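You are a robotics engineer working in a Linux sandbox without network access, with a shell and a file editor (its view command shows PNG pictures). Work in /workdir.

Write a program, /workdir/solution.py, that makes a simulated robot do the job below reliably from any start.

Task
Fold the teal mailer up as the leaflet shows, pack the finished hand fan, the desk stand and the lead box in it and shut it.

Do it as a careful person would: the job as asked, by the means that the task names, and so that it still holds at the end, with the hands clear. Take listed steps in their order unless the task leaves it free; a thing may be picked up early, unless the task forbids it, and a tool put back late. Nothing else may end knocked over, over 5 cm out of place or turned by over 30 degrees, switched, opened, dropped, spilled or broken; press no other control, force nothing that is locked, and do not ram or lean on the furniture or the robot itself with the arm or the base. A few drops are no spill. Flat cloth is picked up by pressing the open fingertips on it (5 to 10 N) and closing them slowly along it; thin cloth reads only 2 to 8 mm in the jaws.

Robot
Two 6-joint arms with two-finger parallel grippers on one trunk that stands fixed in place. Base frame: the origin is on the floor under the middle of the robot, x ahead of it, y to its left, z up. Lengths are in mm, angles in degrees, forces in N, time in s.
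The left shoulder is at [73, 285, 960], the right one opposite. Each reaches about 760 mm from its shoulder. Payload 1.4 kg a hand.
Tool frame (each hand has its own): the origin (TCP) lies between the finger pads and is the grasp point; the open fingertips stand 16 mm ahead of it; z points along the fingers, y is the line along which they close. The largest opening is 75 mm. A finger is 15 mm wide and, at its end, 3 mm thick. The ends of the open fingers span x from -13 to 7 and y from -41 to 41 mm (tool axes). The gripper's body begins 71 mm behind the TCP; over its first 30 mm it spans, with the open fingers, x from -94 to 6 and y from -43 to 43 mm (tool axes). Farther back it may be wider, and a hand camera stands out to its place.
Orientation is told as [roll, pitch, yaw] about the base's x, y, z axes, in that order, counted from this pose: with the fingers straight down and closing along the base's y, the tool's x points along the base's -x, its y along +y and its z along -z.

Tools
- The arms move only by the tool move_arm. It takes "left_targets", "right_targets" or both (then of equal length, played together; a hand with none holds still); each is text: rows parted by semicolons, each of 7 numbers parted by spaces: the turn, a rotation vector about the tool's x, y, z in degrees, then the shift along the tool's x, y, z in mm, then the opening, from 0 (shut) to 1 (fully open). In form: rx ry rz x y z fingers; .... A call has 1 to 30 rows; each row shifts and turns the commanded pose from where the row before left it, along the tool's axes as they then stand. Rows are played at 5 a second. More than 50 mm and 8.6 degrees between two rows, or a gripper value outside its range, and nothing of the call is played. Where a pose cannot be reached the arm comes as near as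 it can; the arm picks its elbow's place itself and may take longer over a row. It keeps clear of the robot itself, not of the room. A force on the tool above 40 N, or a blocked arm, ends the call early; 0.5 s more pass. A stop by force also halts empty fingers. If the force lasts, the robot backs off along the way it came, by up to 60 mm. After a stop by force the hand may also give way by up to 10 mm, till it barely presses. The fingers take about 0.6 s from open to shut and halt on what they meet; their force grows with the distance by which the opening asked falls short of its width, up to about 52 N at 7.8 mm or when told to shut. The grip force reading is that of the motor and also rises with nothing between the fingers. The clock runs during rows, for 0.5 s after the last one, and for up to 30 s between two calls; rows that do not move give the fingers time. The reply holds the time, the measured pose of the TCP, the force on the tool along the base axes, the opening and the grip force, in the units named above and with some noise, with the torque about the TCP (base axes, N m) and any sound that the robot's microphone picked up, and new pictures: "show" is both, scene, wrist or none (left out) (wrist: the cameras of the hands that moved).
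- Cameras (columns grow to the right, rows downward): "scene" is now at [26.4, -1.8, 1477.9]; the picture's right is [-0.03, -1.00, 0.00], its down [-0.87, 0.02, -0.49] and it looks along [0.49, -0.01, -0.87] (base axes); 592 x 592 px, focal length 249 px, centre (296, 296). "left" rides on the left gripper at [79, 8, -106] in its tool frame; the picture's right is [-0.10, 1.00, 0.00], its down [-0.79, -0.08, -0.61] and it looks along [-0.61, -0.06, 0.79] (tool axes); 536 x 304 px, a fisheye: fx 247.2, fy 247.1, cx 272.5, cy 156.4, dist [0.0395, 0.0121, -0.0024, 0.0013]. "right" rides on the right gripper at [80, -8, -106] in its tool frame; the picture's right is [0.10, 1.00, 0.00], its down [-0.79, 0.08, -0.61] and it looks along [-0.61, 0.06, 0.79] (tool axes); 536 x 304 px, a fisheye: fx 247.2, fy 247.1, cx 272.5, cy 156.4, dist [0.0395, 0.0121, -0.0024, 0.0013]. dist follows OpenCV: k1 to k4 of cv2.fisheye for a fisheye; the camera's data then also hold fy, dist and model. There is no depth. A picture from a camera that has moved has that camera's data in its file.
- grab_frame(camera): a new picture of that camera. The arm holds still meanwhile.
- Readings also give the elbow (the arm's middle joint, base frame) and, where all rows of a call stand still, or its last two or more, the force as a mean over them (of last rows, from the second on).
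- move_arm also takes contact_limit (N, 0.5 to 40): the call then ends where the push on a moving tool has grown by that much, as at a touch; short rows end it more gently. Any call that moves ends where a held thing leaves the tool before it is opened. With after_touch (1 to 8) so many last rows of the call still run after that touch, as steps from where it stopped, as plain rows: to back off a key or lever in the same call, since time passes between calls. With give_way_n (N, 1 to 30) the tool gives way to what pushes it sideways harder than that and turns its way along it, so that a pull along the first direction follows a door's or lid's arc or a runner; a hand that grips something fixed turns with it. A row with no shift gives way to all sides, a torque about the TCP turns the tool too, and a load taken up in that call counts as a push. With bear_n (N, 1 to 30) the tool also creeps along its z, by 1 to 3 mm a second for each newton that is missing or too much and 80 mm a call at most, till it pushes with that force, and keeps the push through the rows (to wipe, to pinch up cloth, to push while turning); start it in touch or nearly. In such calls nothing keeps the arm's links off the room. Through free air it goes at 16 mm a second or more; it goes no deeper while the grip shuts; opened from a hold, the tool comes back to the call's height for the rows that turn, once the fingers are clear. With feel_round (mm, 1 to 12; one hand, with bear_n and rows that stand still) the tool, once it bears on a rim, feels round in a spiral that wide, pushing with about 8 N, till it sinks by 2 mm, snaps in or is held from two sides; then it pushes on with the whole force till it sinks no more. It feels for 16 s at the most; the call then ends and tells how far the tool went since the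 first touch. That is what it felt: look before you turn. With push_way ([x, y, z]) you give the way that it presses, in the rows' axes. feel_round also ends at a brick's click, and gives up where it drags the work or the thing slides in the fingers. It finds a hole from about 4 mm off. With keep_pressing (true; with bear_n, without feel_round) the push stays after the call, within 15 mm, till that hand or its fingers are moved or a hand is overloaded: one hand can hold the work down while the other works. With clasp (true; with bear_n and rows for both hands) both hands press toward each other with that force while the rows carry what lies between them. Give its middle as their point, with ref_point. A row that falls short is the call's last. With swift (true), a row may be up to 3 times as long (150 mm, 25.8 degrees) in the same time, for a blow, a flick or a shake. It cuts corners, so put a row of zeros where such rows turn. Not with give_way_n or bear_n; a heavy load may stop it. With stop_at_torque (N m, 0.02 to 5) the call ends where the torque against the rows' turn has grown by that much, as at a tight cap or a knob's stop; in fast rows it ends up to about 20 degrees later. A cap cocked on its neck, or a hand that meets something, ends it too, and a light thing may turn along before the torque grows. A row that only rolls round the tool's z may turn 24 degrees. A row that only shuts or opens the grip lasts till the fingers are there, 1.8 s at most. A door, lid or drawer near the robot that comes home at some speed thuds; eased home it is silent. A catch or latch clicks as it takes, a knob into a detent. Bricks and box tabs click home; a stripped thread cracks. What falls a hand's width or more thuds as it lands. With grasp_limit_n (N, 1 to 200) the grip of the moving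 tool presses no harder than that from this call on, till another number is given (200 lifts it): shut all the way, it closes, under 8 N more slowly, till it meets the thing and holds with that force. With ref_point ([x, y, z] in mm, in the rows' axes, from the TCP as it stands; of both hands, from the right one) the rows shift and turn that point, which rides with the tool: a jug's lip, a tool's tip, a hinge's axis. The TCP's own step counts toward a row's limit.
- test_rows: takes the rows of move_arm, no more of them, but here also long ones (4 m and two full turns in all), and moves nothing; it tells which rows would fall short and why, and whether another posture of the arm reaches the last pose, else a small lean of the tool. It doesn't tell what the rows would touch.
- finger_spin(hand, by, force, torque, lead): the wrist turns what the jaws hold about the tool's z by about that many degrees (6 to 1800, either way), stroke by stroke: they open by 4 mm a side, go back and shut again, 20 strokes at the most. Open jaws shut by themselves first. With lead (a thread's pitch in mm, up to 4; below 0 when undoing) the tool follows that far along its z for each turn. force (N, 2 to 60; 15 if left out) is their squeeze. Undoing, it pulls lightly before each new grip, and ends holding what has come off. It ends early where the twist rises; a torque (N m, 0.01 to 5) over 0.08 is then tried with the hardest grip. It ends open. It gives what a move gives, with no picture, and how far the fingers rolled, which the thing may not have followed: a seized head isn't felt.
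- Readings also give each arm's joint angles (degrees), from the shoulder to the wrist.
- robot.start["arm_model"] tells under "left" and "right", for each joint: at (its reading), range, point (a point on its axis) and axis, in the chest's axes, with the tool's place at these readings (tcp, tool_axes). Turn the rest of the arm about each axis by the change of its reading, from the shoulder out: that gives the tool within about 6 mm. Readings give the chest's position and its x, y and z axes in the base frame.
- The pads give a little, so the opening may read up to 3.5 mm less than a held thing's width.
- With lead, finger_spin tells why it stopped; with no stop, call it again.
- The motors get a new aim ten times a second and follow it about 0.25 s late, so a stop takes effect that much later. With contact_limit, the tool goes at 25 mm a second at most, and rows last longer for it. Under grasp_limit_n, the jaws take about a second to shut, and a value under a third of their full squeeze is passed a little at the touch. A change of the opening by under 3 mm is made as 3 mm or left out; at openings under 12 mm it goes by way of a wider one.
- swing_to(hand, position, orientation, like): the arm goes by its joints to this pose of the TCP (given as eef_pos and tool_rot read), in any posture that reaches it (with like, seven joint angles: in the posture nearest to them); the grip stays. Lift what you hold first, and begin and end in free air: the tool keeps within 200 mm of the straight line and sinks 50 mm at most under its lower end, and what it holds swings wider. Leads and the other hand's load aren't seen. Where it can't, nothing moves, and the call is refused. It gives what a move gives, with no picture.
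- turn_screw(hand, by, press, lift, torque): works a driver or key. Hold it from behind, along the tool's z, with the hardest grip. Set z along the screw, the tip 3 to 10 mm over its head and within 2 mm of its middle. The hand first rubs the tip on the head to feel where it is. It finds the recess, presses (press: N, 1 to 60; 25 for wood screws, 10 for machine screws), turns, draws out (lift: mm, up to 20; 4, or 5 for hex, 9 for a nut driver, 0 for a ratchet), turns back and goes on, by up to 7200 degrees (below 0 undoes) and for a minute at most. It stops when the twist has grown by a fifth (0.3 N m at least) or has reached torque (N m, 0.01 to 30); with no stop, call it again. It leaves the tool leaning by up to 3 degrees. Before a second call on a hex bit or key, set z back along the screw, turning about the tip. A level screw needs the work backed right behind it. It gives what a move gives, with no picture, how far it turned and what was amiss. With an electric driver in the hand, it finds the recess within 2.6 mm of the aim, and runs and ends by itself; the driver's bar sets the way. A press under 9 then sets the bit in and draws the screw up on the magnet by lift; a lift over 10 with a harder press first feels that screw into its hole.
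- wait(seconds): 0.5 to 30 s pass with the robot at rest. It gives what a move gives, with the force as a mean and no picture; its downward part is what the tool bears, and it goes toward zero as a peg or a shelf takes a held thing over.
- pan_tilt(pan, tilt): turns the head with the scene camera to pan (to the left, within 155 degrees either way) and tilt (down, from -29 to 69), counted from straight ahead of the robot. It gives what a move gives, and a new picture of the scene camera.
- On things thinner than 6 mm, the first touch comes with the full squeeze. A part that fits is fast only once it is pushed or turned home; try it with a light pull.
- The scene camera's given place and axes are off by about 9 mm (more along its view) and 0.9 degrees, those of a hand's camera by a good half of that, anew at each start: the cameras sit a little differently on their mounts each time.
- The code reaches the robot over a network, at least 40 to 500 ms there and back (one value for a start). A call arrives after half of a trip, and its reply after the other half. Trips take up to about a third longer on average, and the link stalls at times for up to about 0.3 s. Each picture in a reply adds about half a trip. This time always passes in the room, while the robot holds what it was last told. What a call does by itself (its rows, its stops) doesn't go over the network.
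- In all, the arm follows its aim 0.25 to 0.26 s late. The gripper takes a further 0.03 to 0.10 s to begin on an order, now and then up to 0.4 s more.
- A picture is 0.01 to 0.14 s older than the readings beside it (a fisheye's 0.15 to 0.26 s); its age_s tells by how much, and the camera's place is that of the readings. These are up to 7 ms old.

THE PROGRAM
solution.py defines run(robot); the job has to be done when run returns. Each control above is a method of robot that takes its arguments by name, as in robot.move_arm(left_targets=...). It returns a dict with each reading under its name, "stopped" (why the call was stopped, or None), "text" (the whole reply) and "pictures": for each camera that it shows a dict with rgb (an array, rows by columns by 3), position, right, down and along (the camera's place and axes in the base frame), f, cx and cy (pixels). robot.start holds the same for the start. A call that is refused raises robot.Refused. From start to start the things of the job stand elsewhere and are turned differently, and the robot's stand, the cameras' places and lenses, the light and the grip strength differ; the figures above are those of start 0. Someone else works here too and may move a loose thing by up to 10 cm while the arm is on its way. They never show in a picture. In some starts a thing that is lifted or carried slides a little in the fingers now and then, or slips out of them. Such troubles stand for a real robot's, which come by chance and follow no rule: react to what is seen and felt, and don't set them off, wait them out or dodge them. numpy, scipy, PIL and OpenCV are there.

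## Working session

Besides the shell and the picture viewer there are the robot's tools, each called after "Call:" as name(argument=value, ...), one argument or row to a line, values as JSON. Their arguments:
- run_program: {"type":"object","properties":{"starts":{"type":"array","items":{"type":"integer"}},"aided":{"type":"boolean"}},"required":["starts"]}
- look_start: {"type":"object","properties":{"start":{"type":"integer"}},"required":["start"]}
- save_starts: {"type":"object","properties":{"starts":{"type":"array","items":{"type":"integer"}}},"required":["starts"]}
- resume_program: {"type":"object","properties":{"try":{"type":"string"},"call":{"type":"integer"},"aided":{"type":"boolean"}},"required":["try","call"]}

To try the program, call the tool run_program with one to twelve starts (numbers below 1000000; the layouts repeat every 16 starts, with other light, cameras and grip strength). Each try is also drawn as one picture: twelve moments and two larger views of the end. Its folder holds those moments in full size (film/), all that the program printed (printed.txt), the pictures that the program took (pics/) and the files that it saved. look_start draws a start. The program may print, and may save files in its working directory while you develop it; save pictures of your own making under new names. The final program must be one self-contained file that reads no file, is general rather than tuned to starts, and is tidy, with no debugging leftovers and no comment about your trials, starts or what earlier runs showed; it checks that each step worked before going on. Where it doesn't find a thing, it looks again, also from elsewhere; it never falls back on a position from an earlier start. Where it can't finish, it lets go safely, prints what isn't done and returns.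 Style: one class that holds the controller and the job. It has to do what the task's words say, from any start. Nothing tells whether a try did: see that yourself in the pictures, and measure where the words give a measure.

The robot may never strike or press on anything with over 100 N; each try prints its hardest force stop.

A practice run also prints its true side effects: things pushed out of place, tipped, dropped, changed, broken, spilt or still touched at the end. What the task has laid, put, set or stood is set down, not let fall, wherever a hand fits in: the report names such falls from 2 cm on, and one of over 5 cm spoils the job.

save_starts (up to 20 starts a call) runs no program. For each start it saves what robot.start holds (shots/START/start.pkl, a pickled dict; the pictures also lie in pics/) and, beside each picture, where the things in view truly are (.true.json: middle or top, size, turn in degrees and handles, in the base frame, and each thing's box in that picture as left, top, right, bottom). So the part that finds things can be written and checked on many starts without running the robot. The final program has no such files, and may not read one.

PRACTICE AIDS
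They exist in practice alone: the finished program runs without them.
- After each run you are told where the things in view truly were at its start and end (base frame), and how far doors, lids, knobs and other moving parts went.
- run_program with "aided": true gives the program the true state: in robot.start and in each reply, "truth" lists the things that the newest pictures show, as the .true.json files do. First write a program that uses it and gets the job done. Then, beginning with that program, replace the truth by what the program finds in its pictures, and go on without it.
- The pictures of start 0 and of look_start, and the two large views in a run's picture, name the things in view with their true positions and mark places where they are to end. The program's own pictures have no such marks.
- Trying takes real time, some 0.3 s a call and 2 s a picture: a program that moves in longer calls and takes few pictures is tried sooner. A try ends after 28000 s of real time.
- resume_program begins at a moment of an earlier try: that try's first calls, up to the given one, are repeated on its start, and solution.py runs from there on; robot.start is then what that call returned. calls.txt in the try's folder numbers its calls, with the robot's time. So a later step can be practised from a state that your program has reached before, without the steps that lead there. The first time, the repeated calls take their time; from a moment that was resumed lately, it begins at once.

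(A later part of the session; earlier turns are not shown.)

```bash
cd /workdir && cat dev/g2.py dev/g3.py
```

```text
    # ------------------------------------------------------------------ hand poses in the box frame

    def way(self, hand, point, lean, opening=None, push=(0, 0, 0), spot=TIP):
        """A waypoint that is told as for the left hand, and mirrored for the right one.

        The lean is (outward, toward the robot, camera turned outward); the spot of the tool
        comes to the point.
        """
        mirror = vec(1, SIDE[hand], 1)
        R = lean if np.ndim(lean) == 2 else leaning(*lean)
        return self.at(mirror * point, R * mirror * mirror[:, None], opening, mirror * push, mirror * spot)

    def go(self, hand, *points, **options):
        return self.move(**{hand: [self.way(hand, *point) for point in points]}, **options)

    def hold(self, hand, point, lean, force=11):
        """Press the box's floor down with the shut fingertips."""
        x, y = point
        self.go(hand, ((x, y + 40, 100), lean, 0), step=40)
        self.land(hand, (x, y, 3), lean, 0, TIP)
        self.go(hand, ((x, y, 3), lean, 0, (0, 0, -force)), step=6)
        self.held = hand, (x, y), lean, force

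    def let_go(self):
        hand, (x, y), lean, _ = self.held
        self.go(hand, ((x, y, 3), lean), ((x, y + 40, 100), lean), step=35)
        self.held = None

    def land(self, hand, point, lean, opening, spot, force=4):
        """Bring a spot of the tool down on what lies at a point, slowly at the end."""
        point, free = vec(*point), (0, 0, 0)
        self.go(hand, (point + 28 * Z, lean, opening, free, spot), step=22)
        self.go(hand, (point + 11 * Z, lean, opening, free, spot), step=9)
        self.go(hand, (point, lean, opening, (0, 0, -force), spot), step=3.5)

    def lift_edge(self, hand, hinge, outward, length, lean, opening, spot, force, angle):
        """Raise a flat panel to an angle by a fingertip that presses on its cut edge."""
        def way(a, push, beyond=0.0):
            return hinge + (length + beyond) * (outward * cosd(a) + Z * sind(a)), lean, opening, push, spot

        self.land(hand, way(0, 0, 8)[0], lean, opening, spot, 1.5)
        self.go(hand, way(0, -force[0] * outward - 1 * Z), step=4)
        self.go(hand, *[way(a, -np.interp(a, (0, angle), force) * outward + Z * min(a / 8, 1.5))
                        for a in np.linspace(0, angle, 9)[1:]], step=4)
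        self.note_step(f'edge {angle}', hand, spot)
        return way

    def pry(self, hand, hinge, outward, length, lean, spot, force):
        """Bend a flat panel so that it stays a little off the table and a fingertip gets under it."""
        way = self.lift_edge(hand, hinge, outward, length, lean, 1, spot, (force, 0.75 * force), 28)
        self.call('wait', seconds=1)
        self.go(hand, way(20, -0.5 * force * outward), way(12, (0, 0, 0), 12), step=6)
        self.note_step('left', hand, spot)

    def carry(self, x, y, yaw, grips):
        """Slide the mailer to a place with both hands, which are on it at the given waypoints."""
        def spots():
            return np.array([self.to_base(self.where(hand))[:2] for hand in HANDS])

        first, start = spots(), np.r_[self.origin[:2], self.yaw]
        aim = now = start
        for _ in range(3):
            rest = vec(x, y, yaw) - now
            if np.linalg.norm(rest * (1, 1, 3)) < 6:
                break
            ways = {hand: [] for hand in HANDS}
            for *place, self.yaw in np.linspace(aim, aim + rest, 2 + int(abs(rest[2]) / 6))[1:]:
                self.origin = vec(*place, TABLE)
                for hand in HANDS:
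                    p, R, opening, push = self.way(hand, *grips[hand])
                    drag = p - (ways[hand] or [self.goal[hand]])[-1][0]
                    ways[hand].append((p, R, opening, push + 3.5 * drag / (np.linalg.norm(drag) + 2)))
            self.move(**ways, step=10)
            aim, last = aim + rest, spots()
            spin = np.angle(complex(*(last[1] - last[0])) / complex(*(first[1] - first[0])), deg=True)
            now = np.r_[last.mean(0) + turn(Z, spin)[:2, :2] @ (start[:2] - first.mean(0)), start[2] + spin]
            self.debug('carried', now)
        self.origin, self.yaw = vec(*now[:2], TABLE), now[2]
        self.move(**{hand: [self.way(hand, *grips[hand])] for hand in HANDS}, step=10)

    def both(self, *points, **options):
        return self.move(**{hand: [self.way(hand, *point) for point in points] for hand in HANDS}, **options)

    def slide_box(self, x, y, yaw=0.0, half=150):
        """Slide the mailer over the table under the shut fingertips of both hands."""
        lean = (20, 5, 85)
        self.both(((-15, half + 50, 110), lean, 0), step=40)
        self.both(((-15, half, 30), lean), step=22)
        self.both(((-15, half, 14), lean), step=9)
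        press = ((-15, half, 3), lean, 0, (0, 0, -5))
        self.both(press, step=3.5)
        self.carry(x, y, yaw, {hand: press for hand in HANDS})
        self.note_step('slid', 'left')
        self.both(((-15, half, 3), lean), ((-15, half + 50, 110), lean), step=25)

    def relax(self, hand):
        """Take the hand's present pose as its goal, so that it no longer pulls."""
        self.move(**{hand: [(*self.pose(hand), None, np.zeros(3))]})

    @staticmethod
    def on_wing(wall, wing, twist, opening=0.0, push=(0, 0, 0), back=0.0, lid=0.0):
        """The waypoint of a hand that has the lid by a wing, at these angles of back wall and wing."""
        R = turn(Z, -twist) @ turn(X, -90) @ DOWN
        point = vec(0, 101.7, 0) + turn(X, wing) @ (vec(73, 36 if twist < 10 else 30, 0) - back * R[:, 2])
        T = turn(Y, -wall - lid)
        return vec(64 + 65 * cosd(wall), 0, 1.5 + 65 * sind(wall)) + T @ point, T @ turn(X, wing) @ R, opening, push, (0, 0, 4)

    @staticmethod
    def on_front_wall(wall, opening=0.0, push=(0, 0, 0), back=0.0, tilt=0.0, flat=0.0):
        """The waypoint of a hand that has the front wall, with the floor tilted up about the back wall's crease."""
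        R = turn(Y, tilt + wall - 90) @ leaning(33, 0, 90)
        point = vec(64, 0, 1.5) + turn(Y, tilt) @ (vec(-128, 68, 0) + 44 * vec(-cosd(wall - flat), 0, sind(wall - flat)))
        return point - back * R[:, 2], R, opening, push, (0, 0, 4)

    def pinch(self, hand, point):
        """Shut the fingers at a waypoint, and tell whether card is between them."""
        self.go(hand, point, point, point)
        return 1 < self.reading[hand + '_opening'] < 6

    def take_wing(self, hand):
        """Pry up one of the lid's wings and pinch it."""
        way = self.on_wing
        self.hold(OTHER[hand], (190, 70), (25, 15, 60))
        twist = np.interp(self.origin[0], (315, 385), (-12, -20))
        hinge, steep = vec(206, 101.7, 0), way(0, 73, twist)[1]
        self.go(hand, ((197, 170, 70), steep, 1, (0, 0, 0), OUTER_TIP), step=40)
        self.pry(hand, hinge, Y, 56.3, steep, OUTER_TIP, 8)
        self.lift_edge(hand, hinge, Y, 54, steep, 0.4, (0, 15, 16), (5, 1), 48)
        self.go(hand, way(0, 58, twist, 0.2, back=20), way(0, 58, twist, 0.2), step=6)
        if not self.pinch(hand, way(0, 58, twist)):
            raise Failed('the wing was missed')
        self.note_step('pinch', hand)
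        self.let_go()
        return twist

    def lift_back_wall(self, hand, twist):
        """Raise lid and back wall half way, and take the wing anew with the hand turned for the rest."""
        way = self.on_wing
        self.go(hand, *[way(a, np.interp(a, (20, 45, 65), (58, 45, 30)), twist,
                            push=min(a / 25, 2 + a / 60) * vec(-sind(a), 0, cosd(a))) for a in np.linspace(5, 60, 12)], step=12)
        self.call('wait', seconds=3)
        self.note_step('bw 60', hand)
        self.go(hand, way(42, 35, twist), way(42, 35, twist, 0.16), way(42, 35, twist, 0.16), way(42, 32, 21, 0.16, back=-10), step=10)
        if not self.pinch(hand, way(42, 32, 21, back=-10)):
            raise Failed('the wing slipped')
        self.note_step('regrip', hand, cam=1)

    def overbend_back_wall(self, hand):
        """Bend the back wall so far that it springs back to about upright."""
        def way(wall, down, ahead):
            return self.on_wing(wall, np.interp(wall, (45, 65, 90, 150), (30, 15, -3, -12)), 21,
                                push=ahead * vec(-sind(wall), 0, cosd(wall)) - down * Z, lid=np.interp(wall, (135, 160), (0, -7)))

        for part in np.array_split(np.linspace(54, 160, 18), 4):
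            self.go(hand, *[way(a, np.interp(a, (70, 95), (0, 7)), 2 + a / 60) for a in part], step=12)
            self.note_step(f'bw {part[-1]:.0f}', hand)
        self.call('wait', seconds=6)
        self.note_step('held', hand)
        self.go(hand, *[way(a, (a - 80) / 12, 0) for a in (150, 130, 115, 100, 90)], step=18)
        self.note_step('back', hand)

    def raise_back_wall(self, hand):
        twist = self.take_wing(hand)
        self.hold(OTHER[hand], (4, 166), (23, 18, -50))
        self.note_step('holder', OTHER[hand])
        self.lift_back_wall(hand, twist)
        self.overbend_back_wall(hand)

    def note_grip(self, hand, hinged=True):
        """Note how the hand lies on the front wall, or on a fixed wall, while the floor is on the table."""
        p, R = self.pose(hand)
        R = self.axes().T @ R
        normal = R[:, 1] * np.sign(R[0, 1])
        T = turn(Y, math.degrees(math.atan2(normal[0], normal[2]))) if hinged else np.eye(3)
        self.grip = hand, T.T @ (self.to_box(p) - FRONT_CREASE), T.T @ R, hinged

    def follow_grip(self):
        """Tell the mailer's place from the hand that holds it."""
        hand, p, R, _ = self.grip
        place, axes = self.pose(hand)
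        across = axes @ R.T @ Y
        self.yaw = math.degrees(math.atan2(-across[0], across[1]))
        self.origin = (place - axes @ R.T @ p - self.axes() @ FRONT_CREASE) * (1, 1, 0) + TABLE * Z
        self.debug('  grip says', self.origin, round(self.yaw, 1))

    def steady(self, wall=88, down=8, heel=0):
        """The waypoint of the hand that holds the mailer; heel lifts the left side."""
        _, p, R, hinged = self.grip
        T, H, edge = turn(Y, wall * hinged), turn(X, heel), vec(0, -113 * np.sign(heel), 0)
        return self.at(edge + H @ (FRONT_CREASE + T @ p - edge), H @ T @ R, 0, -down * Z, (0, 0, 0))

    def steer(self, *points, **options):
        return self.move(**{self.grip[0]: points}, **options)

    def shift_box(self, x, y):
        """Slide the mailer to a place by its front wall, square to the robot."""
        self.steer(self.steady(down=2), step=10)
        self.origin, self.yaw = vec(x, y, TABLE), 0.0
        self.steer(self.steady(down=2), self.steady(), step=14)
        self.locate()
        self.note_grip(self.grip[0])
        self.steer(self.steady())

    def raise_front_wall(self, hand):
        """Tip the mailer back by its lid, take the front wall, set the floor down and bend the wall past upright."""
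        other, way = OTHER[hand], self.on_front_wall
        self.let_go()
        self.origin, self.yaw = vec(345, 10 * SIDE[hand], TABLE), 0.0
        self.go(other, *[self.on_wing(a, np.interp(a, (38, 80), (25, 0)), 21) for a in (78, 64, 50, 38)], step=14)
        self.note_step('tipped', other)
        away = [self.way(other, *self.on_wing(38, 25, 21, 0.3, back=back)) for back in (0, 0, 50)]
        self.locate()
        tilt = self.tilt
        bend = 56 - tilt
        self.go(hand, way(bend, 0.9, back=80, tilt=tilt, flat=0.8 * bend), step=40)
        self.go(hand, way(bend, 0.9, tilt=tilt, flat=0.8 * bend), step=12)
        self.note_step('round', hand, cam=1)
        if not self.pinch(hand, way(bend, tilt=tilt, flat=0.4 * bend)):
            raise Failed('the front wall was missed')
        self.note_step('front pinch', hand)
        self.move(**{other: away + [self.way(other, (110, 290, 170), (35, 10, 20))]}, step=25)
        self.note_step('released', hand)
        self.go(hand, *[way(90 - (90 - bend) * t / tilt, tilt=t, push=(0, 0, 9 * t / tilt - 9)) for t in np.linspace(tilt, 0, 5)[1:]], step=12)
        self.locate()
        self.note_grip(hand)
        self.note_step('down', hand)
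        self.steer(*[self.steady(a, 9) for a in (90, 100, 108)], step=10)
        self.call('wait', seconds=5)
        self.note_step('fw 120', hand)
        self.steer(self.steady(100, 6), self.steady(90, 4), step=14)
        self.note_step('fw 90', hand)

    def fold_ears(self, hand, far=158):
        """Push the two ears on this hand's side far in, so that they spring back to square."""
        for end, leans, height, ahead in ((1, [(46, 30, -15), (43, 34, -32), (42, 36, -40)], 32, 1.5),
                                          (-1, [(14, 14, 0), (12, 20, 0), (8, 6, 0)], 45, 10.5)):
            def way(a, radius=44, up=0.0, force=0.0):
                along, inward = vec(-end * sind(a), cosd(a), 0), vec(-end * cosd(a), -sind(a), 0)
                lean = [np.interp(a, (0, 90, 150), part) for part in zip(*leans)]
                return vec(64 * end, 109.8, height + up) + radius * along - 7 * inward, lean, 0, force * inward

            self.go(hand, ((60 * end, 235, 115), leans[0], 0), ((103 * end, 205, height + 18), leans[0]), step=35)
            aim = far - 22
            self.go(hand, way(-35, 54), *[way(a, force=1 + a / 100) for a in np.linspace(0, aim, 10)], step=14)
            for _ in range(3):
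                x, y, _ = (self.where(hand) * (-end, SIDE[hand], 1)) + (64, -109.8, 0)
                short = far - math.degrees(math.atan2(x, y) % (2 * math.pi) + math.asin(ahead / math.hypot(x, y)))
                self.note_step(f'ear {end} {far - short:.0f}', hand)
                if short < 2:
                    break
                aim += min(short, 20)
                self.go(hand, way(aim, force=2.5), step=6)
            self.call('wait', seconds=3)
            self.note_step(f'ear {end}', hand, cam=1)
            self.go(hand, way(120), way(90, up=15), ((0, 185, 95), (25, 24, 0)), step=20)
            self.note_step('ear left', hand)

    def roll_side_wall(self, hand):
        """Raise a side panel, roll its inner wall over the ears and squeeze it home."""
        def way(outer, top, lean, opening=0.0, reach=43.0, force=0.0, off=3.0):
            angles = outer + top * vec(0, 0.5, 1)
            along = np.array([vec(0, cosd(a), sind(a)) for a in angles])
            normal = np.cross(X, along[2])
            point = vec(-22, 113.3, 1.5) + vec(65, 6.7, reach) @ along - off * normal
            return point, (lean, 18, 0), opening, force * normal, (0, -37.5 * opening, 16)

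        lean = (52, 10, 0)
        self.go(hand, ((-35, 280, 110), lean, 0), step=35)
        self.steer(self.steady(70, 1, 8 * SIDE[hand]), step=14)
        self.go(hand, ((-35, 275, 14), lean), ((-35, 228, 12), lean), step=14)
        self.note_step('under', hand, cam=1)
        self.move(**{hand: [self.way(hand, (-35, 222, 22), lean)], self.grip[0]: [self.steady(70, down=7)]}, step=10)
        self.note_step('lowered', hand, cam=1)
        self.go(hand, way(25, 6, 52, off=10), way(45, 18, 50, off=6), way(65, 28, 42, force=1), step=12)
        self.note_step('65', hand)
        self.go(hand, way(82, 38, 32, force=1), step=12)
        self.steer(self.steady(90, down=9), step=12)
        self.follow_grip()
        self.go(hand, way(90, 55, 18, 0.5, force=1.5), step=12)
        self.note_step('90', hand)
        self.go(hand, way(90, 75, 2, 0.9, force=2), way(90, 95, -12, 1, force=3), step=10)
        self.note_step('over', hand, cam=1)
        self.go(hand, way(90, 110, -12, 1, force=4), way(90, 122, -10, 0.95, force=4), step=8)
        self.note_step('astride', hand, cam=1)
        final = (-22, 110, 24), (0, 18, 0), 0, (0, 0, -3)
        self.go(hand, *[((-22, y, z), (lean, 18, 0), opening, (0, 0, -3))
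                        for y, z, lean, opening in ((103, 32, -9, 0.8), (104, 29, -7, 0.62), (106, 26, -4, 0.42), (108, 24, -2, 0.22))], step=8)
        self.note_step('closing', hand, cam=1)
        self.go(hand, final, final, final, step=8)
        self.note_step('squeezed', hand)
        press = (-22, 110, 27), (0, 18, 0), 0, (0, 0, -21)
        self.go(hand, press, step=8)
        heard = ''.join(self.go(hand, press, press, grasp_limit_n=limit)['text'] for limit in (14, 9))
        self.note_step(f'pressed {heard.count("click")}', hand)
        self.move(**{hand: [(*self.pose(hand), 0, np.zeros(3))]}, grasp_limit_n=200, step=12)
        self.note_step('relaxed', hand)

    def hand_over(self, hand):
        """Hold the mailer by the finished side wall, and let go of the front wall."""
        other = OTHER[hand]
        self.follow_grip()
        self.note_grip(hand, hinged=False)
        self.steer(self.steady())
        self.go(other, self.on_front_wall(90, 0.3), self.on_front_wall(90, 0.3), self.on_front_wall(90, 0.3, back=50), step=20)
        self.note_step('handed over', hand)
```

```bash
cd /workdir && cat dev/dbg.py dev/mk.py dev/e15.py dev/e16.py dev/e17.py dev/t.py; cat dev/sheet.py dev/off.py
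```

```text
import pickle, time, base64
np.set_printoptions(precision=1, suppress=True, linewidth=200)
_log=open('log.txt','w')
def print(*a):
    _log.write(' '.join(map(str,a))+'\n'); _log.flush()
KEEP=None
class Dev(MailerJob):
    ncall=0
    def __init__(s,robot,state=None):
        s.truth={}; s.rec=[]; s.snaps={}
        super().__init__(robot); s.note(robot.start)
        if state:
            s.__dict__.update(pickle.loads(base64.b64decode(state)))
    def note(s,r):
        for t in r.get('truth') or []: s.truth[t['name'].replace('teal mailer ','')]=dict(t,t=r.get('t'),n=s.ncall+1)
    def snap(s):
        s.snaps[s.ncall]=pickle.dumps({k:v for k,v in s.__dict__.items() if k not in('robot','reading','rec','snaps')})
    def call(s,control,**a):
        r=super().call(control,**a); s.note(r); s.ncall+=1
        extra=[l for l in r['text'].split('\n') if not l.startswith(('t:','left_','right_','chest','head','left joints','right joints','stops so far'))]
        if r.get('stopped') or (extra and control!='grab_frame'): print('  #',s.ncall,control,extra or r.get('stopped'))
        s.rec.append(dict(n=s.ncall,control=control,args=a,cmd=dict(s.command),goal=dict(s.goal),push=dict(s.push),heading=dict(s.heading),r={k:v for k,v in r.items() if k!='pictures'},pics={k:{a:b for a,b in v.items() if a!='rgb'} for k,v in r.get('pictures',{}).items()},box=(s.origin,s.yaw)))
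        if (r.get('stopped') and 'force' in r['stopped'] or 'out of reach' in r['text']) and not getattr(s,'tough',0): raise RuntimeError('stop')
        return r
    def mark(s,tag):
        s.snap(); print('== MARK',tag,'call',s.ncall,'t',s.reading['t'])
    def save(s):
        pickle.dump(dict(rec=s.rec,snaps=s.snaps),open('rec.pkl','wb'))
    def ang(s,tag=''):
        t=s.reading['t']; m=s.truth.get('teal mailer')
        if not m: return
        short=lambda n:''.join(w[0] for w in n.split())
        print(f'[{s.ncall}]',tag,'| box',*(int(v) for v in m['centre']),int(m['yaw']+90),m['tilt'],' '.join(f"{short(n)}={v['now']:.0f}" for n,v in sorted(s.truth.items()) if 'now' in v and v['t']==t and abs(v['now'])>=1))
    def rep(s,h,spot=(0,0,16)):
        p,R=s.pose(h); g,G=s.goal[h]
        return f"{h[0]} {s.where(h,spot)} e={s.axes().T@(p+R@vec(*spot)-g-G@vec(*spot))} r={np.linalg.norm(to_rotvec(R@G.T)):.1f} F={s.axes().T@vec(*s.reading[h+'_wrist_force'])} o={s.reading[h+'_opening']}"
    def note_step(s,tag,hand,spot=(0,0,16),cam=None):
        s.call('grab_frame',camera='scene'); n=s.ncall
        if cam or getattr(s,'wrist',0): s.call('grab_frame',camera=hand)
        s.snap()
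        m=s.truth['teal mailer']; short=lambda n:''.join(w[0] for w in n.split()).replace('llw','lwing').replace('rlw','rwing')
        t=s.reading['t']
        print(f"[{s.ncall} {t:.0f}s] {tag}:",s.rep(hand,vec(*spot)*vec(1,SIDE[hand],1)),'| box',*(int(v) for v in m['centre']),int(m['yaw']+90),m['tilt'],' '.join(f"{short(k)}={v['now']:.0f}" for k,v in sorted(s.truth.items()) if 'now' in v and v.get('n',0)>=n and abs(v['now'])>=2),s.tabs())
    def tabs(s):
        out=''
        for h in HANDS:
            try: a=np.cumsum([s.truth[f'{h} {n}']['now'] for n in ('outer wall','wall top','inner wall')])
            except KeyError: continue
            if a[2]>240: out+=f" tab{h[0]}={113.3+vec(65,6.7,67)@np.cos(np.radians(a)):.1f},{1.5+vec(65,6.7,67)@np.sin(np.radians(a)):.1f}"
        return out
    def debug(s,*a): print(*a)
    def truebox(s):
        m=s.truth['teal mailer']; s.origin=vec(*m['centre'][:2],TABLE)+getattr(s,'dO',0); s.yaw=m['yaw']+90+getattr(s,'dY',0)
    def locate(s):
        s.call('grab_frame',camera='scene'); s.truebox(); s.tilt=s.truth['teal mailer']['tilt']; s.origin=s.to_base((-64*(1-cosd(s.tilt)),0,0))
    def tie(s):
        m=s.truth['teal mailer']; s.dO=s.origin-vec(*m['centre'][:2],TABLE); s.dY=s.yaw-m['yaw']-90; print('tie',s.dO,s.dY)
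def run(robot):
    s=Dev(robot,globals().get('STATE'))
    try: exp(s)
    except Exception:
        import traceback,sys; e=sys.exc_info(); print('EXC',repr(e[1]),[f'{f.name}:{f.lineno}' for f in traceback.extract_tb(e[2])])
    s.mark('end'); s.save()
#!/usr/bin/env python3
# mk.py exp.py [run_dir call]  -> builds a development solution.py
import sys,pickle,base64,glob
src=''.join(open(f).read() for f in sorted(glob.glob('/workdir/dev/g[0-8].py')))+open('/workdir/dev/dbg.py').read()+'\n'+open('/workdir/dev/'+sys.argv[1]).read()
if len(sys.argv)>2:
    run=sorted(glob.glob(f'/workdir/runs/{sys.argv[2]}*'))[0]
    sn=pickle.load(open(run+'/rec.pkl','rb'))['snaps']; n=int(sys.argv[3]) if len(sys.argv)>3 else max(sn)
    src+='\nSTATE=%r\n'%base64.b64encode(sn[n]).decode(); print(run.split('/')[-1],'call',n)
open('/workdir/solution.py','w').write(src); compile(src,'s','exec')
def exp(s):
    s.truebox(); s.raise_back_wall('left',390)
def exp(s):
    s.truebox(); s.raise_front_wall('right'); s.shift_box(375,-40); s.note_step('shifted','right'); s.fold_ears('left'); s.roll_side_wall('left')
def exp(s):
    h='left'; w=s.on_wing
    s.steer(s.steady(70)); s.follow_grip()
    s.go(h,((60,260,170),(45,10,20),0.7),w(72,6,21,0.7,back=55),step=35); s.go(h,w(72,6,21,0.7),step=14)
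    s.pinch(h,w(72,6,21)); s.note_step('wing',h)
    for top in (100,116):
        s.go(h,*[w(a,-4,21,push=2*vec(-sind(a),0,cosd(a))) for a in np.linspace(80,top,4)],step=12); s.call('wait',seconds=4); s.note_step(f'top {top}',h)
        s.go(h,w(top,-4,21,0.8),w(top,-4,21,0.8),w(92,-4,21,0.8),w(84,-4,21,0.8),step=12); s.note_step('free',h)
        s.call('wait',seconds=8); s.note_step('later',h)
        if top<110: s.pinch(h,w(80,0,21))
    s.go(h,w(84,-4,21,0.8,back=60),((20,270,150),(45,10,20),0),step=25); s.note_step('away',h)
    s.roll_side_wall('left')
exec(open('/workdir/dev/plan.py').read())
def on_flap(lid,flap,twist,flip,opening=0.,back=0.):
    R=turn(Z,-twist)@turn(X,-90)@DOWN@turn(Z,180*flip)
    T=turn(Y,-89-lid); F=turn(Y,-flap)
    point=vec(124.7,0,0)+F@(vec(36,78,0)-back*R[:,2])
    return vec(65,0,66.5)+T@point,T@F@R,opening,(0,0,0),(0,0,4)
S=dict(fw=90,bw=89,low=90,lwt=90,liw=90,row=90,rwt=90,riw=90,lfe=90,lbe=90,rfe=90,rbe=90)
for x in (380,440):
  s=Plan((x,0,0))
  for flip in (0,1):
    for tw in (20,35,50):
      print(x,flip,tw,[round(slack('right',*s.way('right',*on_flap(l,f,tw,flip))[:2])) for l,f in ((15,0),(0,0),(0,30),(-10,60),(-20,90),(-30,120),(-35,140),(-35,160))],[deck('right',s.way('right',*on_flap(l,f,tw,flip))[:3])[0] for l,f in ((-35,140),(-35,160))])
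  for w in (60,80,90,100):
    P={h:s.way(h,*s.on_wing(89,w,21))[:3] for h in HANDS}
    print(' wing',w,round(slack('left',*P['left'][:2])),arms(P['left'],P['right']),deck('left',P['left']),clear('left',P['left'],dict(S,llw=w,tf=82),('llw',),s.box))
import cv2,numpy as np,glob,sys,os
# sheet.py run cam first last [x0 y0 x1 y1 scale] 
run=sorted(glob.glob(f'/workdir/runs/{int(sys.argv[1]):03d}_*'))[0]; cam=sys.argv[2]
sel=sys.argv[3]
fs=sorted(glob.glob(f'{run}/pics/*_{cam}.png'),key=lambda f:int(os.path.basename(f).split('_')[0]))
num=lambda f:int(os.path.basename(f).split('_')[0])
if ':' in sel:
    a,b,*st=map(int,sel.split(':')); fs=[f for f in fs if a<=num(f)<=b][::st[0] if st else 1]
else:
    fs=[f for f in fs if num(f) in map(int,sel.split(','))]
crop=list(map(float,sys.argv[4:9])) if len(sys.argv)>4 else None
ims=[]
for f in fs:
    im=cv2.imread(f)
    if 'scene' not in f: im=cv2.rotate(im,cv2.ROTATE_180)
    if crop:
        x0,y0,x1,y1=map(int,crop[:4]); im=cv2.resize(im[y0:y1,x0:x1],None,fx=crop[4],fy=crop[4],interpolation=cv2.INTER_CUBIC)
    im=(255*(im/255.)**0.8).astype(np.uint8)
    cv2.putText(im,os.path.basename(f)[:-4],(3,14),0,0.5,(0,255,255),1); ims.append(im)
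n=max(1,min(len(ims),1400//ims[0].shape[1]))
while len(ims)%n: ims.append(ims[0]*0)
out=np.vstack([np.hstack(ims[i:i+n]) for i in range(0,len(ims),n)])
cv2.imwrite('/workdir/view/'+os.environ.get('O','a')+'.png',out); print(len(fs),out.shape)
# offline helpers: load the job's code without a robot
import glob,json,pickle,sys,os
exec(''.join(open(f).read() for f in sorted(glob.glob('/workdir/dev/g[0-8].py'))))
np.set_printoptions(precision=1, suppress=True, linewidth=200)
class Off(MailerJob):
    def __init__(s,origin=(350,0),yaw=0.):
        s.origin=vec(origin[0],origin[1],TABLE); s.yaw=yaw; s.head=None
    def debug(s,*a): print(*a)
def load(path):
    p=json.load(open(path[:-4]+'.json')); p['rgb']=cv2.imread(path)[...,::-1].copy(); p['name']=path[:-4].split('_')[-1]
    p['teal'],p['bright'],p['blue']=colours(p); p['view']=vec(*p['position']),camera_axes(p); return p
```

```bash
cd /workdir && cat dev/plan.py dev/cl.py dev/sim.py; ls runs | tail -5; ls shots/0 shots/0/pics; cat shots/0/pics/000_scene.true.json | head -c 3500
```

```text
exec(open('/workdir/dev/cl.py').read())
class Plan(MailerJob):
    "checks the waypoints of the stages offline"
    def __init__(s,box=(350,0,0)):
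        s.origin,s.yaw,s.box=vec(box[0],box[1],TABLE),box[2],box
        s.goal={h:(vec(240,430*SIDE[h],960),DOWN) for h in HANDS}; s.opening={h:1 for h in HANDS}; s.a={}; s.skip=('base',); s.worst={}; s.verbose=0; s.poses=[]; s.held=None
        s.angle=s.a
    def call(s,*a,**k): return {'stopped':None}
    def settle(s,*a,**k): pass
    def mark(s,t): pass
    def locate(s): pass
    def pinch(s,h,p): s.go(h,p); return True
    def debug(s,*a): print(*a)
    def pose(s,h): return s.goal[h]
    def move(s,left=None,right=None,**k):
        W={h:w for h,w in (('left',left),('right',right)) if w}
        for i in range(max(map(len,W.values()))):
            old=dict(s.goal)
            for h,w in W.items():
                p=(*w[min(i,len(w)-1)],None,None,None,None)[:4]
                s.goal[h]=tuple(o if n is None else n for o,n in zip(s.goal[h],p)); s.opening[h]=s.opening[h] if p[2] is None else p[2]
            n=int(max(np.linalg.norm(s.goal[h][0]-old[h][0]) for h in W)/40)+1
            for t in np.linspace(0,1,n+1)[1:]:
                P={h:(old[h][0]+t*(s.goal[h][0]-old[h][0]),old[h][1]@from_rotvec(t*to_rotvec(old[h][1].T@s.goal[h][1])),s.opening[h]) for h in HANDS}
                s.check(P,W)
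            s.poses.append((dict(s.a),P))
        return {'stopped':None}
    def check(s,P,W):
        def up(k,v):
            if k not in s.worst or v[0]<s.worst[k][0]: s.worst[k]=v
        up('arms',arms(P['left'],P['right']))
        for h in W:
            p,R,g=P[h]; w=p-166.3*R[:,2]-44*R[:,0]; at=tuple(int(v) for v in s.to_box(p+16*R[:,2]))
            up('slack',(round(slack(h,p,R)),h[0],at)); up('deck',(*deck(h,P[h]),h[0]))
            c=clear(h,P[h],s.a,s.skip,s.box); up('box',(*c[:3],h[0],at)); up('low',(c[3],h[0]))
    def note_step(s,tag,hand=None,spot=None,cam=None):
        if s.worst: print(f'{tag:12s}',str(s.worst).replace('np.float64','').replace('np.str_','').replace("'",'').replace('(','').replace(')',''))
        s.worst={}
        if hasattr(s,'hook'): s.hook(tag)
exec(open('/workdir/dev/sim.py').read())
import functools
M=np.diag([1.,-1,1])
def G(hand,out=0,near=0,yaw=0):
    R=from_rotvec(vec(-out,-near,0))@turn(Z,-yaw)@DOWN
    return R if hand=='left' else M@R@M
@functools.lru_cache(None)
def hsurf(hand,g):
    P={k:surface(v,4 if k[0]=='f' else 7) for k,v in handparts(hand,g).items()}
    return np.vstack(list(P.values())),np.concatenate([[k]*len(v) for k,v in P.items()])
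LK={'m5':(3,surface(cyl((399,0,1284+33),(399,0,1284+98),30),10)),'l4':(3,surface(np.vstack([cyl((325,-33,1284),(325,33,1284),32),boxv((360,375),(-25,25),(1284,1284+70))]),10)),
 'fore':(2,surface(np.vstack([boxv((130,),(-33,33),(1248,1320)),boxv((300,),(-27,27),(1258,1312))]),14))}
def cloud(hand,p,R,g):
    P,N=hsurf(hand,round(g,1)); P=[P@R.T+p]; N=[N]; q=inverse(hand,p,R)
    if q is not None:
        F=frames(hand,q)
        for k,(i,v) in LK.items(): P.append(v@F[i][1].T+F[i][0]); N.append([k]*len(v))
    return np.vstack(P),np.concatenate(N)
@functools.lru_cache(64)
def _ptree(items,skip):
    P={k:surface(v,4) for k,v in panels(dict(items)).items() if k not in skip}
    return cKDTree(np.vstack(list(P.values()))),np.concatenate([[k]*len(v) for k,v in P.items()])
def ptree(a,skip=()): return _ptree(tuple(sorted(a.items())),tuple(skip))
def HP(hand,pt,o,g=0,spot=(0,0,16),box=(350,0,0)):
    "pt and spot are given for the left hand and mirrored for the right"
    m=vec(1,SIDE[hand],1); A=turn(Z,box[2]); R=A@G(hand,*o)
    return vec(box[0],box[1],TABLE)+A@(vec(*pt)*m)-R@(vec(*spot)*m),R,g
def clear(hand,pose,a,skip=(),box=(350,0,0),tip=0):
    P,N=cloud(hand,*pose); P=(P-vec(box[0],box[1],TABLE))@turn(Z,box[2]); T,L=ptree(a,skip)
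    if tip:
        z=((P@turn(Z,box[2]).T+vec(box[0],box[1],TABLE))-pose[0])@pose[1][:,2]; k=(z<16-tip)|~np.char.startswith(N,'f'); k|=N=='fore'; P,N=P[k],N[k]
    d,i=T.query(P,distance_upper_bound=60); j=d.argmin(); body=~np.isin(N,('f+','f-'))
    return (round(min(d[j],60),1),N[j],L[i[j]] if d[j]<60 else '-',round(P[body,2].min()))
def arms(L,R):
    A,NA=cloud('left',*L); B,NB=cloud('right',*R); d,i=cKDTree(A).query(B,distance_upper_bound=120); j=d.argmin()
    return (round(min(d[j],120)),NA[i[j]] if d[j]<120 else '-',NB[j])
BOXES=[(x,y,w) for x in (310,400) for y in (-40,50) for w in (-8,8)]
def sl(hand,pt,o,g=0,spot=(0,0,16),boxes=BOXES):
    out=[]
    for b in boxes:
        p,R,_=HP(hand,pt,o,g,spot,b); w=p-166.3*R[:,2]-44*R[:,0]
        out.append(slack(hand,p,R))
    return round(min(out))
def deck(hand,pose):
    P,N=cloud(hand,*pose); d=np.hypot(np.maximum(P[:,0]-175,0),np.maximum(np.abs(P[:,2]-838)-32,0)); j=d.argmin(); return round(d[j]),N[j]
def optimize(score,lo,hi,n=250,seed=0,x0=None):
    "score(x) -> dict of margins; maximises the least"
    rng=np.random.default_rng(seed); lo,hi=vec(*lo),vec(*hi); f=lambda d:min(d.values())+0.03*np.mean(np.minimum(list(d.values()),50))
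    best=(-1e9,)
    for i in range(n):
        x=vec(*x0) if i==0 and x0 is not None else lo+(hi-lo)*rng.random(len(lo)) if i<n//6 else np.clip(best[1]+(hi-lo)*rng.normal(size=len(lo))*0.25*(1.1-i/n)*(rng.random(len(lo))<0.5),lo,hi)
        d=score(np.round(x))
        if f(d)>best[0]: best=(f(d),np.round(x),d)
    print(best[1],{k:round(float(v)) for k,v in best[2].items()}); return best[1]
import sys,glob,json,pickle
exec(''.join(open(f).read() for f in sorted(glob.glob('/workdir/dev/g[0-8].py'))))
from scipy.spatial import ConvexHull,cKDTree
np.set_printoptions(precision=1,suppress=True,linewidth=200)
def boxv(x,y,z): return np.array([[a,b,c] for a in x for b in y for c in z],float)
def cyl(a,b,r,n=12):
    a=vec(*a);b=vec(*b);d=unit(b-a);u=unit(np.cross(d,[.3,.5,.8]));v=np.cross(d,u)
    return np.array([e+r*(u*np.cos(t)+v*np.sin(t)) for e in(a,b) for t in np.arange(n)*2*np.pi/n])
def frames(hand,q):
    s=SIDE[hand]
    pts=np.array([[60,0,960],[80,0,960],[80,0,1224],[325,0,1284],[399,0,1284],[399,0,1284]],float)+300*s*Y
    axes=np.array([-s*Z,Y,Y,Y,s*Z,-s*X]);T=from_rotvec(axes*(q-vec(0,0,90,0,90,0))[:,None]);R=np.eye(3);p=np.zeros(3);out=[]
    for i in range(6):
        p,R=R@(pts[i]-T[i]@pts[i])+p,R@T[i]; out.append((p+R@(300*s*Y),R))
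    return out
def handparts(hand,g):
    o=37.5*g; P={}
    for sg,n in ((1,'f+'),(-1,'f-')):
        a=np.array([[7,0,16],[-7,0,16],[7,3,16],[-7,3,16],[8,0,-18],[8,12,-18],[-35,0,-22],[-35,11,-22],[10,0,-52],[10,24,-52],[-50,0,-52],[-50,24,-52]],float)
        b=np.array([[-35,0,-22],[-35,11,-22],[-58,0,-38],[-58,22,-38],[-95,0,-50],[-95,34,-50],[-95,0,-66],[-95,34,-66],[10,0,-52],[10,24,-52],[10,0,-62],[10,24,-62]],float)
        for v,m in ((a,n),(b,n+'root')): P[m]=(v+[0,o,0])*[1,sg,1]
    P['plate']=boxv((-94,6),(-43,43),(-85,-62)); P['block']=boxv((-94,-70),(-15,15),(-106,-85))
    P['motor']=cyl((-44,0,-85),(-44,0,-195),29)
    y=8*SIDE[hand]; P['rod']=boxv((-20,85),(y-5,y+5),(-125,-115))
    P['cam']=(boxv((-14,14),(-14,14),(-22,2))@turn(Y,-37.5).T)+[79,y,-106]
    return P
def parts(hand,p,R,g):
    P={k:v@R.T+p for k,v in handparts(hand,g).items()}
    q=inverse(hand,p,R)
    if q is None: return P
    F=frames(hand,q); tr=lambda v,i:v@F[i][1].T+F[i][0]
    P['m5']=tr(cyl((399,0,1284+33),(399,0,1284+88),30),3)
    P['l4']=tr(np.vstack([cyl((325,-33,1284),(325,33,1284),32),boxv((360,375),(-25,25),(1284,1284+70))]),3)
    P['fore']=tr(np.vstack([boxv((130,),(-33,33),(1248,1320)),boxv((300,),(-27,27),(1258,1312))]),2)
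    P['elbow']=tr(np.vstack([cyl((80,-45,1224),(80,45,1224),42),boxv((100,140),(-40,40),(1250,1325))]),2)
    P['upper']=tr(boxv((50,110),(-33,33),(990,1200)),1)
    return P
def surface(v,d=5):
    H=ConvexHull(v);out=[]
    for t in v[H.simplices]:
        n=int(max(np.linalg.norm(t-np.roll(t,1,0),axis=1))/d)+1
        i,j=np.meshgrid(np.arange(n+1),np.arange(n+1));m=i+j<=n
        out.append(t[0]+np.outer(i[m]/n,t[1]-t[0])+np.outer(j[m]/n,t[2]-t[0]))
    P=np.vstack(out); return P[np.unique(np.round(P/(d*.7)).astype(int),axis=0,return_index=True)[1]]
def gjk(A,B):
    "distance between convex vertex sets (0 when they overlap)"
    from scipy.optimize import nnls
    D=(A[:,None]-B[None]).reshape(-1,3); w,_=nnls(np.vstack([D.T,np.full(len(D),1e4)]),np.r_[0,0,0,1e4]); return np.linalg.norm(w@D)
def gap(P,Q,skip=()):
    best=(1e9,'','')
    c=[(np.linalg.norm(a.mean(0)-b.mean(0))-np.linalg.norm(a-a.mean(0),axis=1).max()-np.linalg.norm(b-b.mean(0),axis=1).max(),k,l) for k,a in P.items() for l,b in Q.items() if k not in skip and l not in skip and (k,l) not in skip]
    for lb,k,l in sorted(c):
        if lb>best[0]: break
        best=min(best,(round(float(gjk(P[k],Q[l])),1),k,l))
    return best
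WING=[(133,101.7),(137.5,116),(147,131),(165,147.5),(185,158),(228,158),(249,101.7)]
def panels(a):
    "a: dict of hinge angles (fw bw lid tf, l/r + fe be ow wt iw lw) -> convex slabs in the box frame"
    out={}
    def hinge(T,pt,ax,name):
        R=turn(ax,a.get(name,0)); pt=vec(*pt,1.5); return (T[0]+T[1]@(pt-R@pt),T[1]@R)
    def put(n,T,poly): out[n]=np.array([[x,y,z] for z in(0,3) for x,y in poly],float)@T[1].T+T[0]
    I=(np.zeros(3),np.eye(3)); rc=lambda x0,x1,w:[(x0,-w),(x1,-w),(x1,w),(x0,w)]
    put('base',I,rc(-64,64,113.3)); fw=hinge(I,(-64,0),Y,'fw');put('fw',fw,rc(-128.3,-64,109.8))
    bw=hinge(I,(64,0),-Y,'bw');put('bw',bw,rc(64,129,109.8)); lid=hinge(bw,(129,0),-Y,'lid');put('lid',lid,rc(129,253.7,101.7))
    put('tf',hinge(lid,(253.7,0),-Y,'tf'),[(253.7,-98),(297,-98),(308,-93),(312,-83),(312,83),(308,93),(297,98),(253.7,98)])
    for s,n in((1,'l'),(-1,'r')):
        m=lambda P,sx=1:[(x*sx,y*s) for x,y in P]; ear=[(67,109.8),(125.8,109.8),(125.8,144),(112,170),(70,170),(67,167)]
        put(n+'fe',hinge(fw,(0,s*109.8),s*X,n+'fe'),m(ear,-1)); put(n+'be',hinge(bw,(0,s*109.8),s*X,n+'be'),m(ear))
        ow=hinge(I,(0,s*113.3),s*X,n+'ow');put(n+'ow',ow,m([(-65.5,113.3),(65.5,113.3),(65.5,178.3),(-65.5,178.3)]))
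        wt=hinge(ow,(0,s*178.3),s*X,n+'wt');put(n+'wt',wt,m([(-61.5,178.3),(61.5,178.3),(61.5,185),(-61.5,185)]))
        put(n+'iw',hinge(wt,(0,s*185),s*X,n+'iw'),m([(-61.5,185),(61.5,185),(59,249),(-59,249)]))
        put(n+'lw',hinge(lid,(0,s*101.7),s*X,n+'lw'),m(WING))
    return out
def draw(groups,eye,target,size=440,scale=0.9):
    d=unit(vec(*target)-vec(*eye)); r=unit(np.cross(d,Z if abs(d[2])<.99 else X)); dn=np.cross(d,r); A=np.column_stack([r,dn,d])
    im=np.full((size,size,3),235,np.uint8); zb=np.full((size,size),1e9); yy,xx=np.mgrid[:size,:size]
    for P,col in groups:
        for k,v in P.items():
            c=(v-vec(*target))@A*scale+[size/2,size/2,0]; H=ConvexHull(c); m=np.zeros((size,size),np.uint8)
            o=ConvexHull(c[:,:2]).vertices; cv2.fillPoly(m,[np.round(c[o,:2]).astype(np.int32)],1); idx=np.nonzero(m)
            E=H.equations[H.equations[:,2]<-1e-3]
            if not len(idx[0]) or not len(E): continue
            zz=-(E[:,0,None]*idx[1]+E[:,1,None]*idx[0]+E[:,3,None])/E[:,2,None]; f=zz.argmax(0); z=np.minimum(zz.max(0),c[:,2].max()); ok=z<zb[idx]
            sh=0.6+0.4*(E[:,:3]@unit([-.4,-.7,-.6])); zb[idx[0][ok],idx[1][ok]]=z[ok]; im[idx[0][ok],idx[1][ok]]=np.clip(sh[f[ok],None]*np.array(col),0,255)
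    return im
O=vec(360,0,TABLE)
def tp(pt,R,g,spot=(0,0,16)): return (O+vec(*pt)-R@vec(*spot),R,g)
def scene(a,L=None,Rr=None):
    g=[({k:v+O for k,v in panels(a).items()},(170,180,60))]
    if L: g.append((parts('left',*L),(90,90,200)))
    if Rr: g.append((parts('right',*Rr),(200,120,90)))
    return g
def sheet(scenes,views=((-1,-.35,.6),),fn='a',size=340,scale=0.7,tgt=(20,0,70)):
    ims=[]
    for g in scenes:
        for v in views: ims.append(draw(g,O+vec(*tgt)+vec(*v)*1000,O+vec(*tgt),size,scale))
    n=min(len(ims),1380//size)
    while len(ims)%n: ims.append(ims[0]*0)
    cv2.imwrite(f'/workdir/view/{fn}.png',np.vstack([np.hstack(ims[i:i+n]) for i in range(0,len(ims),n)]))
def loadpic(path):
    d=json.load(open(path+'.json')); d={k:(np.array(v) if isinstance(v,list) else v) for k,v in d.items()}
    d['rgb']=cv2.imread(path+'.png')[...,::-1].copy(); return d
def rpose(r,h): return vec(*r[h+'_eef_pos']),Rotation.from_euler('xyz',r[h+'_tool_rot'],degrees=True).as_matrix()@DOWN,r[h+'_opening']/75
056_start0
057_start0
058_start0
059_start0
060_start0
shots/0:
pics
start.pkl

shots/0/pics:
000_left.json
000_left.png
000_left.true.json
000_right.json
000_right.png
000_right.true.json
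000_scene.json
000_scene.png
000_scene.true.json
{"time_s": 0.0, "things": [{"name": "teal mailer", "centre": [402.0, -107.0, 741.0], "size": [226.0, 128.0, 3.0], "yaw": -88.0, "tilt": 0, "foot_top_z": [740.0, 743.0], "box": [291, 285, 362, 323]}, {"name": "finished hand fan", "centre": [641.0, 224.0, 762.0], "size": [175.0, 70.0, 44.0], "yaw": 95.0, "tilt": 0, "foot_top_z": [740.0, 784.0]}, {"name": "teal mailer inside", "top": [406.0, -107.0, 743.0], "size": [182.0, 101.0], "yaw": -88.0}, {"name": "desk stand", "centre": [478.0, -407.0, 753.0], "size": [68.0, 38.0, 26.0], "yaw": -51.0, "tilt": 0, "foot_top_z": [740.0, 766.0], "box": [399, 272, 420, 291]}, {"name": "lead box", "centre": [575.0, -397.0, 751.0], "size": [75.0, 36.0, 22.0], "yaw": 175.0, "tilt": 0, "foot_top_z": [740.0, 762.0], "box": [394, 248, 409, 269]}, {"name": "teal mailer left front ear", "centre": [303.0, 29.0, 741.0], "handles": [[306.0, 53.0, 741.0]], "moves": "turns", "axis": [1.0, 0.03, 0.0], "pivot": [302.0, 0.0, 741.0], "now": -0.0, "shut_open": [90.0, 0.0], "box": [274, 324, 293, 342]}, {"name": "teal mailer front wall", "centre": [306.0, -109.0, 741.0], "moves": "turns", "axis": [-0.03, 1.0, 0.0], "pivot": [338.0, -108.0, 741.0], "now": 0.0, "shut_open": [90.0, 0.0], "box": [292, 319, 365, 343]}, {"name": "teal mailer left outer wall", "centre": [398.0, 39.0, 741.0], "moves": "turns", "axis": [1.0, 0.03, 0.0], "pivot": [399.0, 7.0, 741.0], "now": 0.0, "shut_open": [90.0, 0.0], "box": [271, 305, 292, 324]}, {"name": "teal mailer left wall top", "centre": [397.0, 75.0, 741.0], "moves": "turns", "axis": [1.0, 0.03, 0.0], "pivot": [397.0, 72.0, 741.0], "now": 0.0, "shut_open": [90.0, 0.0]}, {"name": "teal mailer left inner wall", "centre": [396.0, 110.0, 741.0], "handles": [[395.0, 135.0, 741.0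]], "moves": "turns", "axis": [1.0, 0.03, 0.0], "pivot": [397.0, 78.0, 741.0], "now": 0.0, "shut_open": [90.0, 0.0], "box": [248, 290, 269, 323]}, {"name": "teal mailer left back ear", "centre": [493.0, 35.0, 741.0], "handles": [[489.0, 58.0, 741.0]], "moves": "turns", "axis": [1.0, 0.03, 0.0], "pivot": [496.0, 6.0, 741.0], "now": 0.0, "shut_open": [90.0, 0.0]}, {"name": "folded orange t-shirt", "centre": [510.0, -624.0, 769.0], "size": [286.0, 372.0, 20.0], "yaw": -89.0, "tilt": 0, "foot_top_z": [760.0, 779.0], "box": [422, 231, 529, 317]}, {"name": "teal mailer right front ear", "centre": [311.0, -248.0, 741.0], "handles": [[315.0, -271.0, 741.0]], "moves": "turns", "axis": [-1.0, -0.03, 0.0], "pivot": [308.0, -219.0, 741.0], "now": -0.0, "shut_open": [90.0, 0.0], "box": [361, 320, 383, 338]}, {"name": "folded orange t-shirt", "centre": [516.0, -632.0, 749.0], "size": [286.0, 372.0, 20.0], "yaw": -91.0, "tilt": 0, "foot_top_z": [736.0, 762.0], "box": [423, 247, 527, 321]}, {"name": "teal mailer back wall", "centre": [499.0, -104.0, 741.0], "moves": "turns", "axis": [0.03, -1.0, 0.0], "pivot": [466.0, -105.0, 741.0], "now": -0.0, "shut_open": [90.0, 0.0], "box": [309, 270, 354, 287]}, {"name": "teal mailer right outer wall", "centre": [406.0, -253.0, 741.0], "moves": "turns", "axis": [-1.0, -0.03, 0.0], "pivot": [405.0, -220.0, 741.0], "now": 0.0, "shut_open": [90.0, 0.0], "box": [356, 284, 382, 320]}]}
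```

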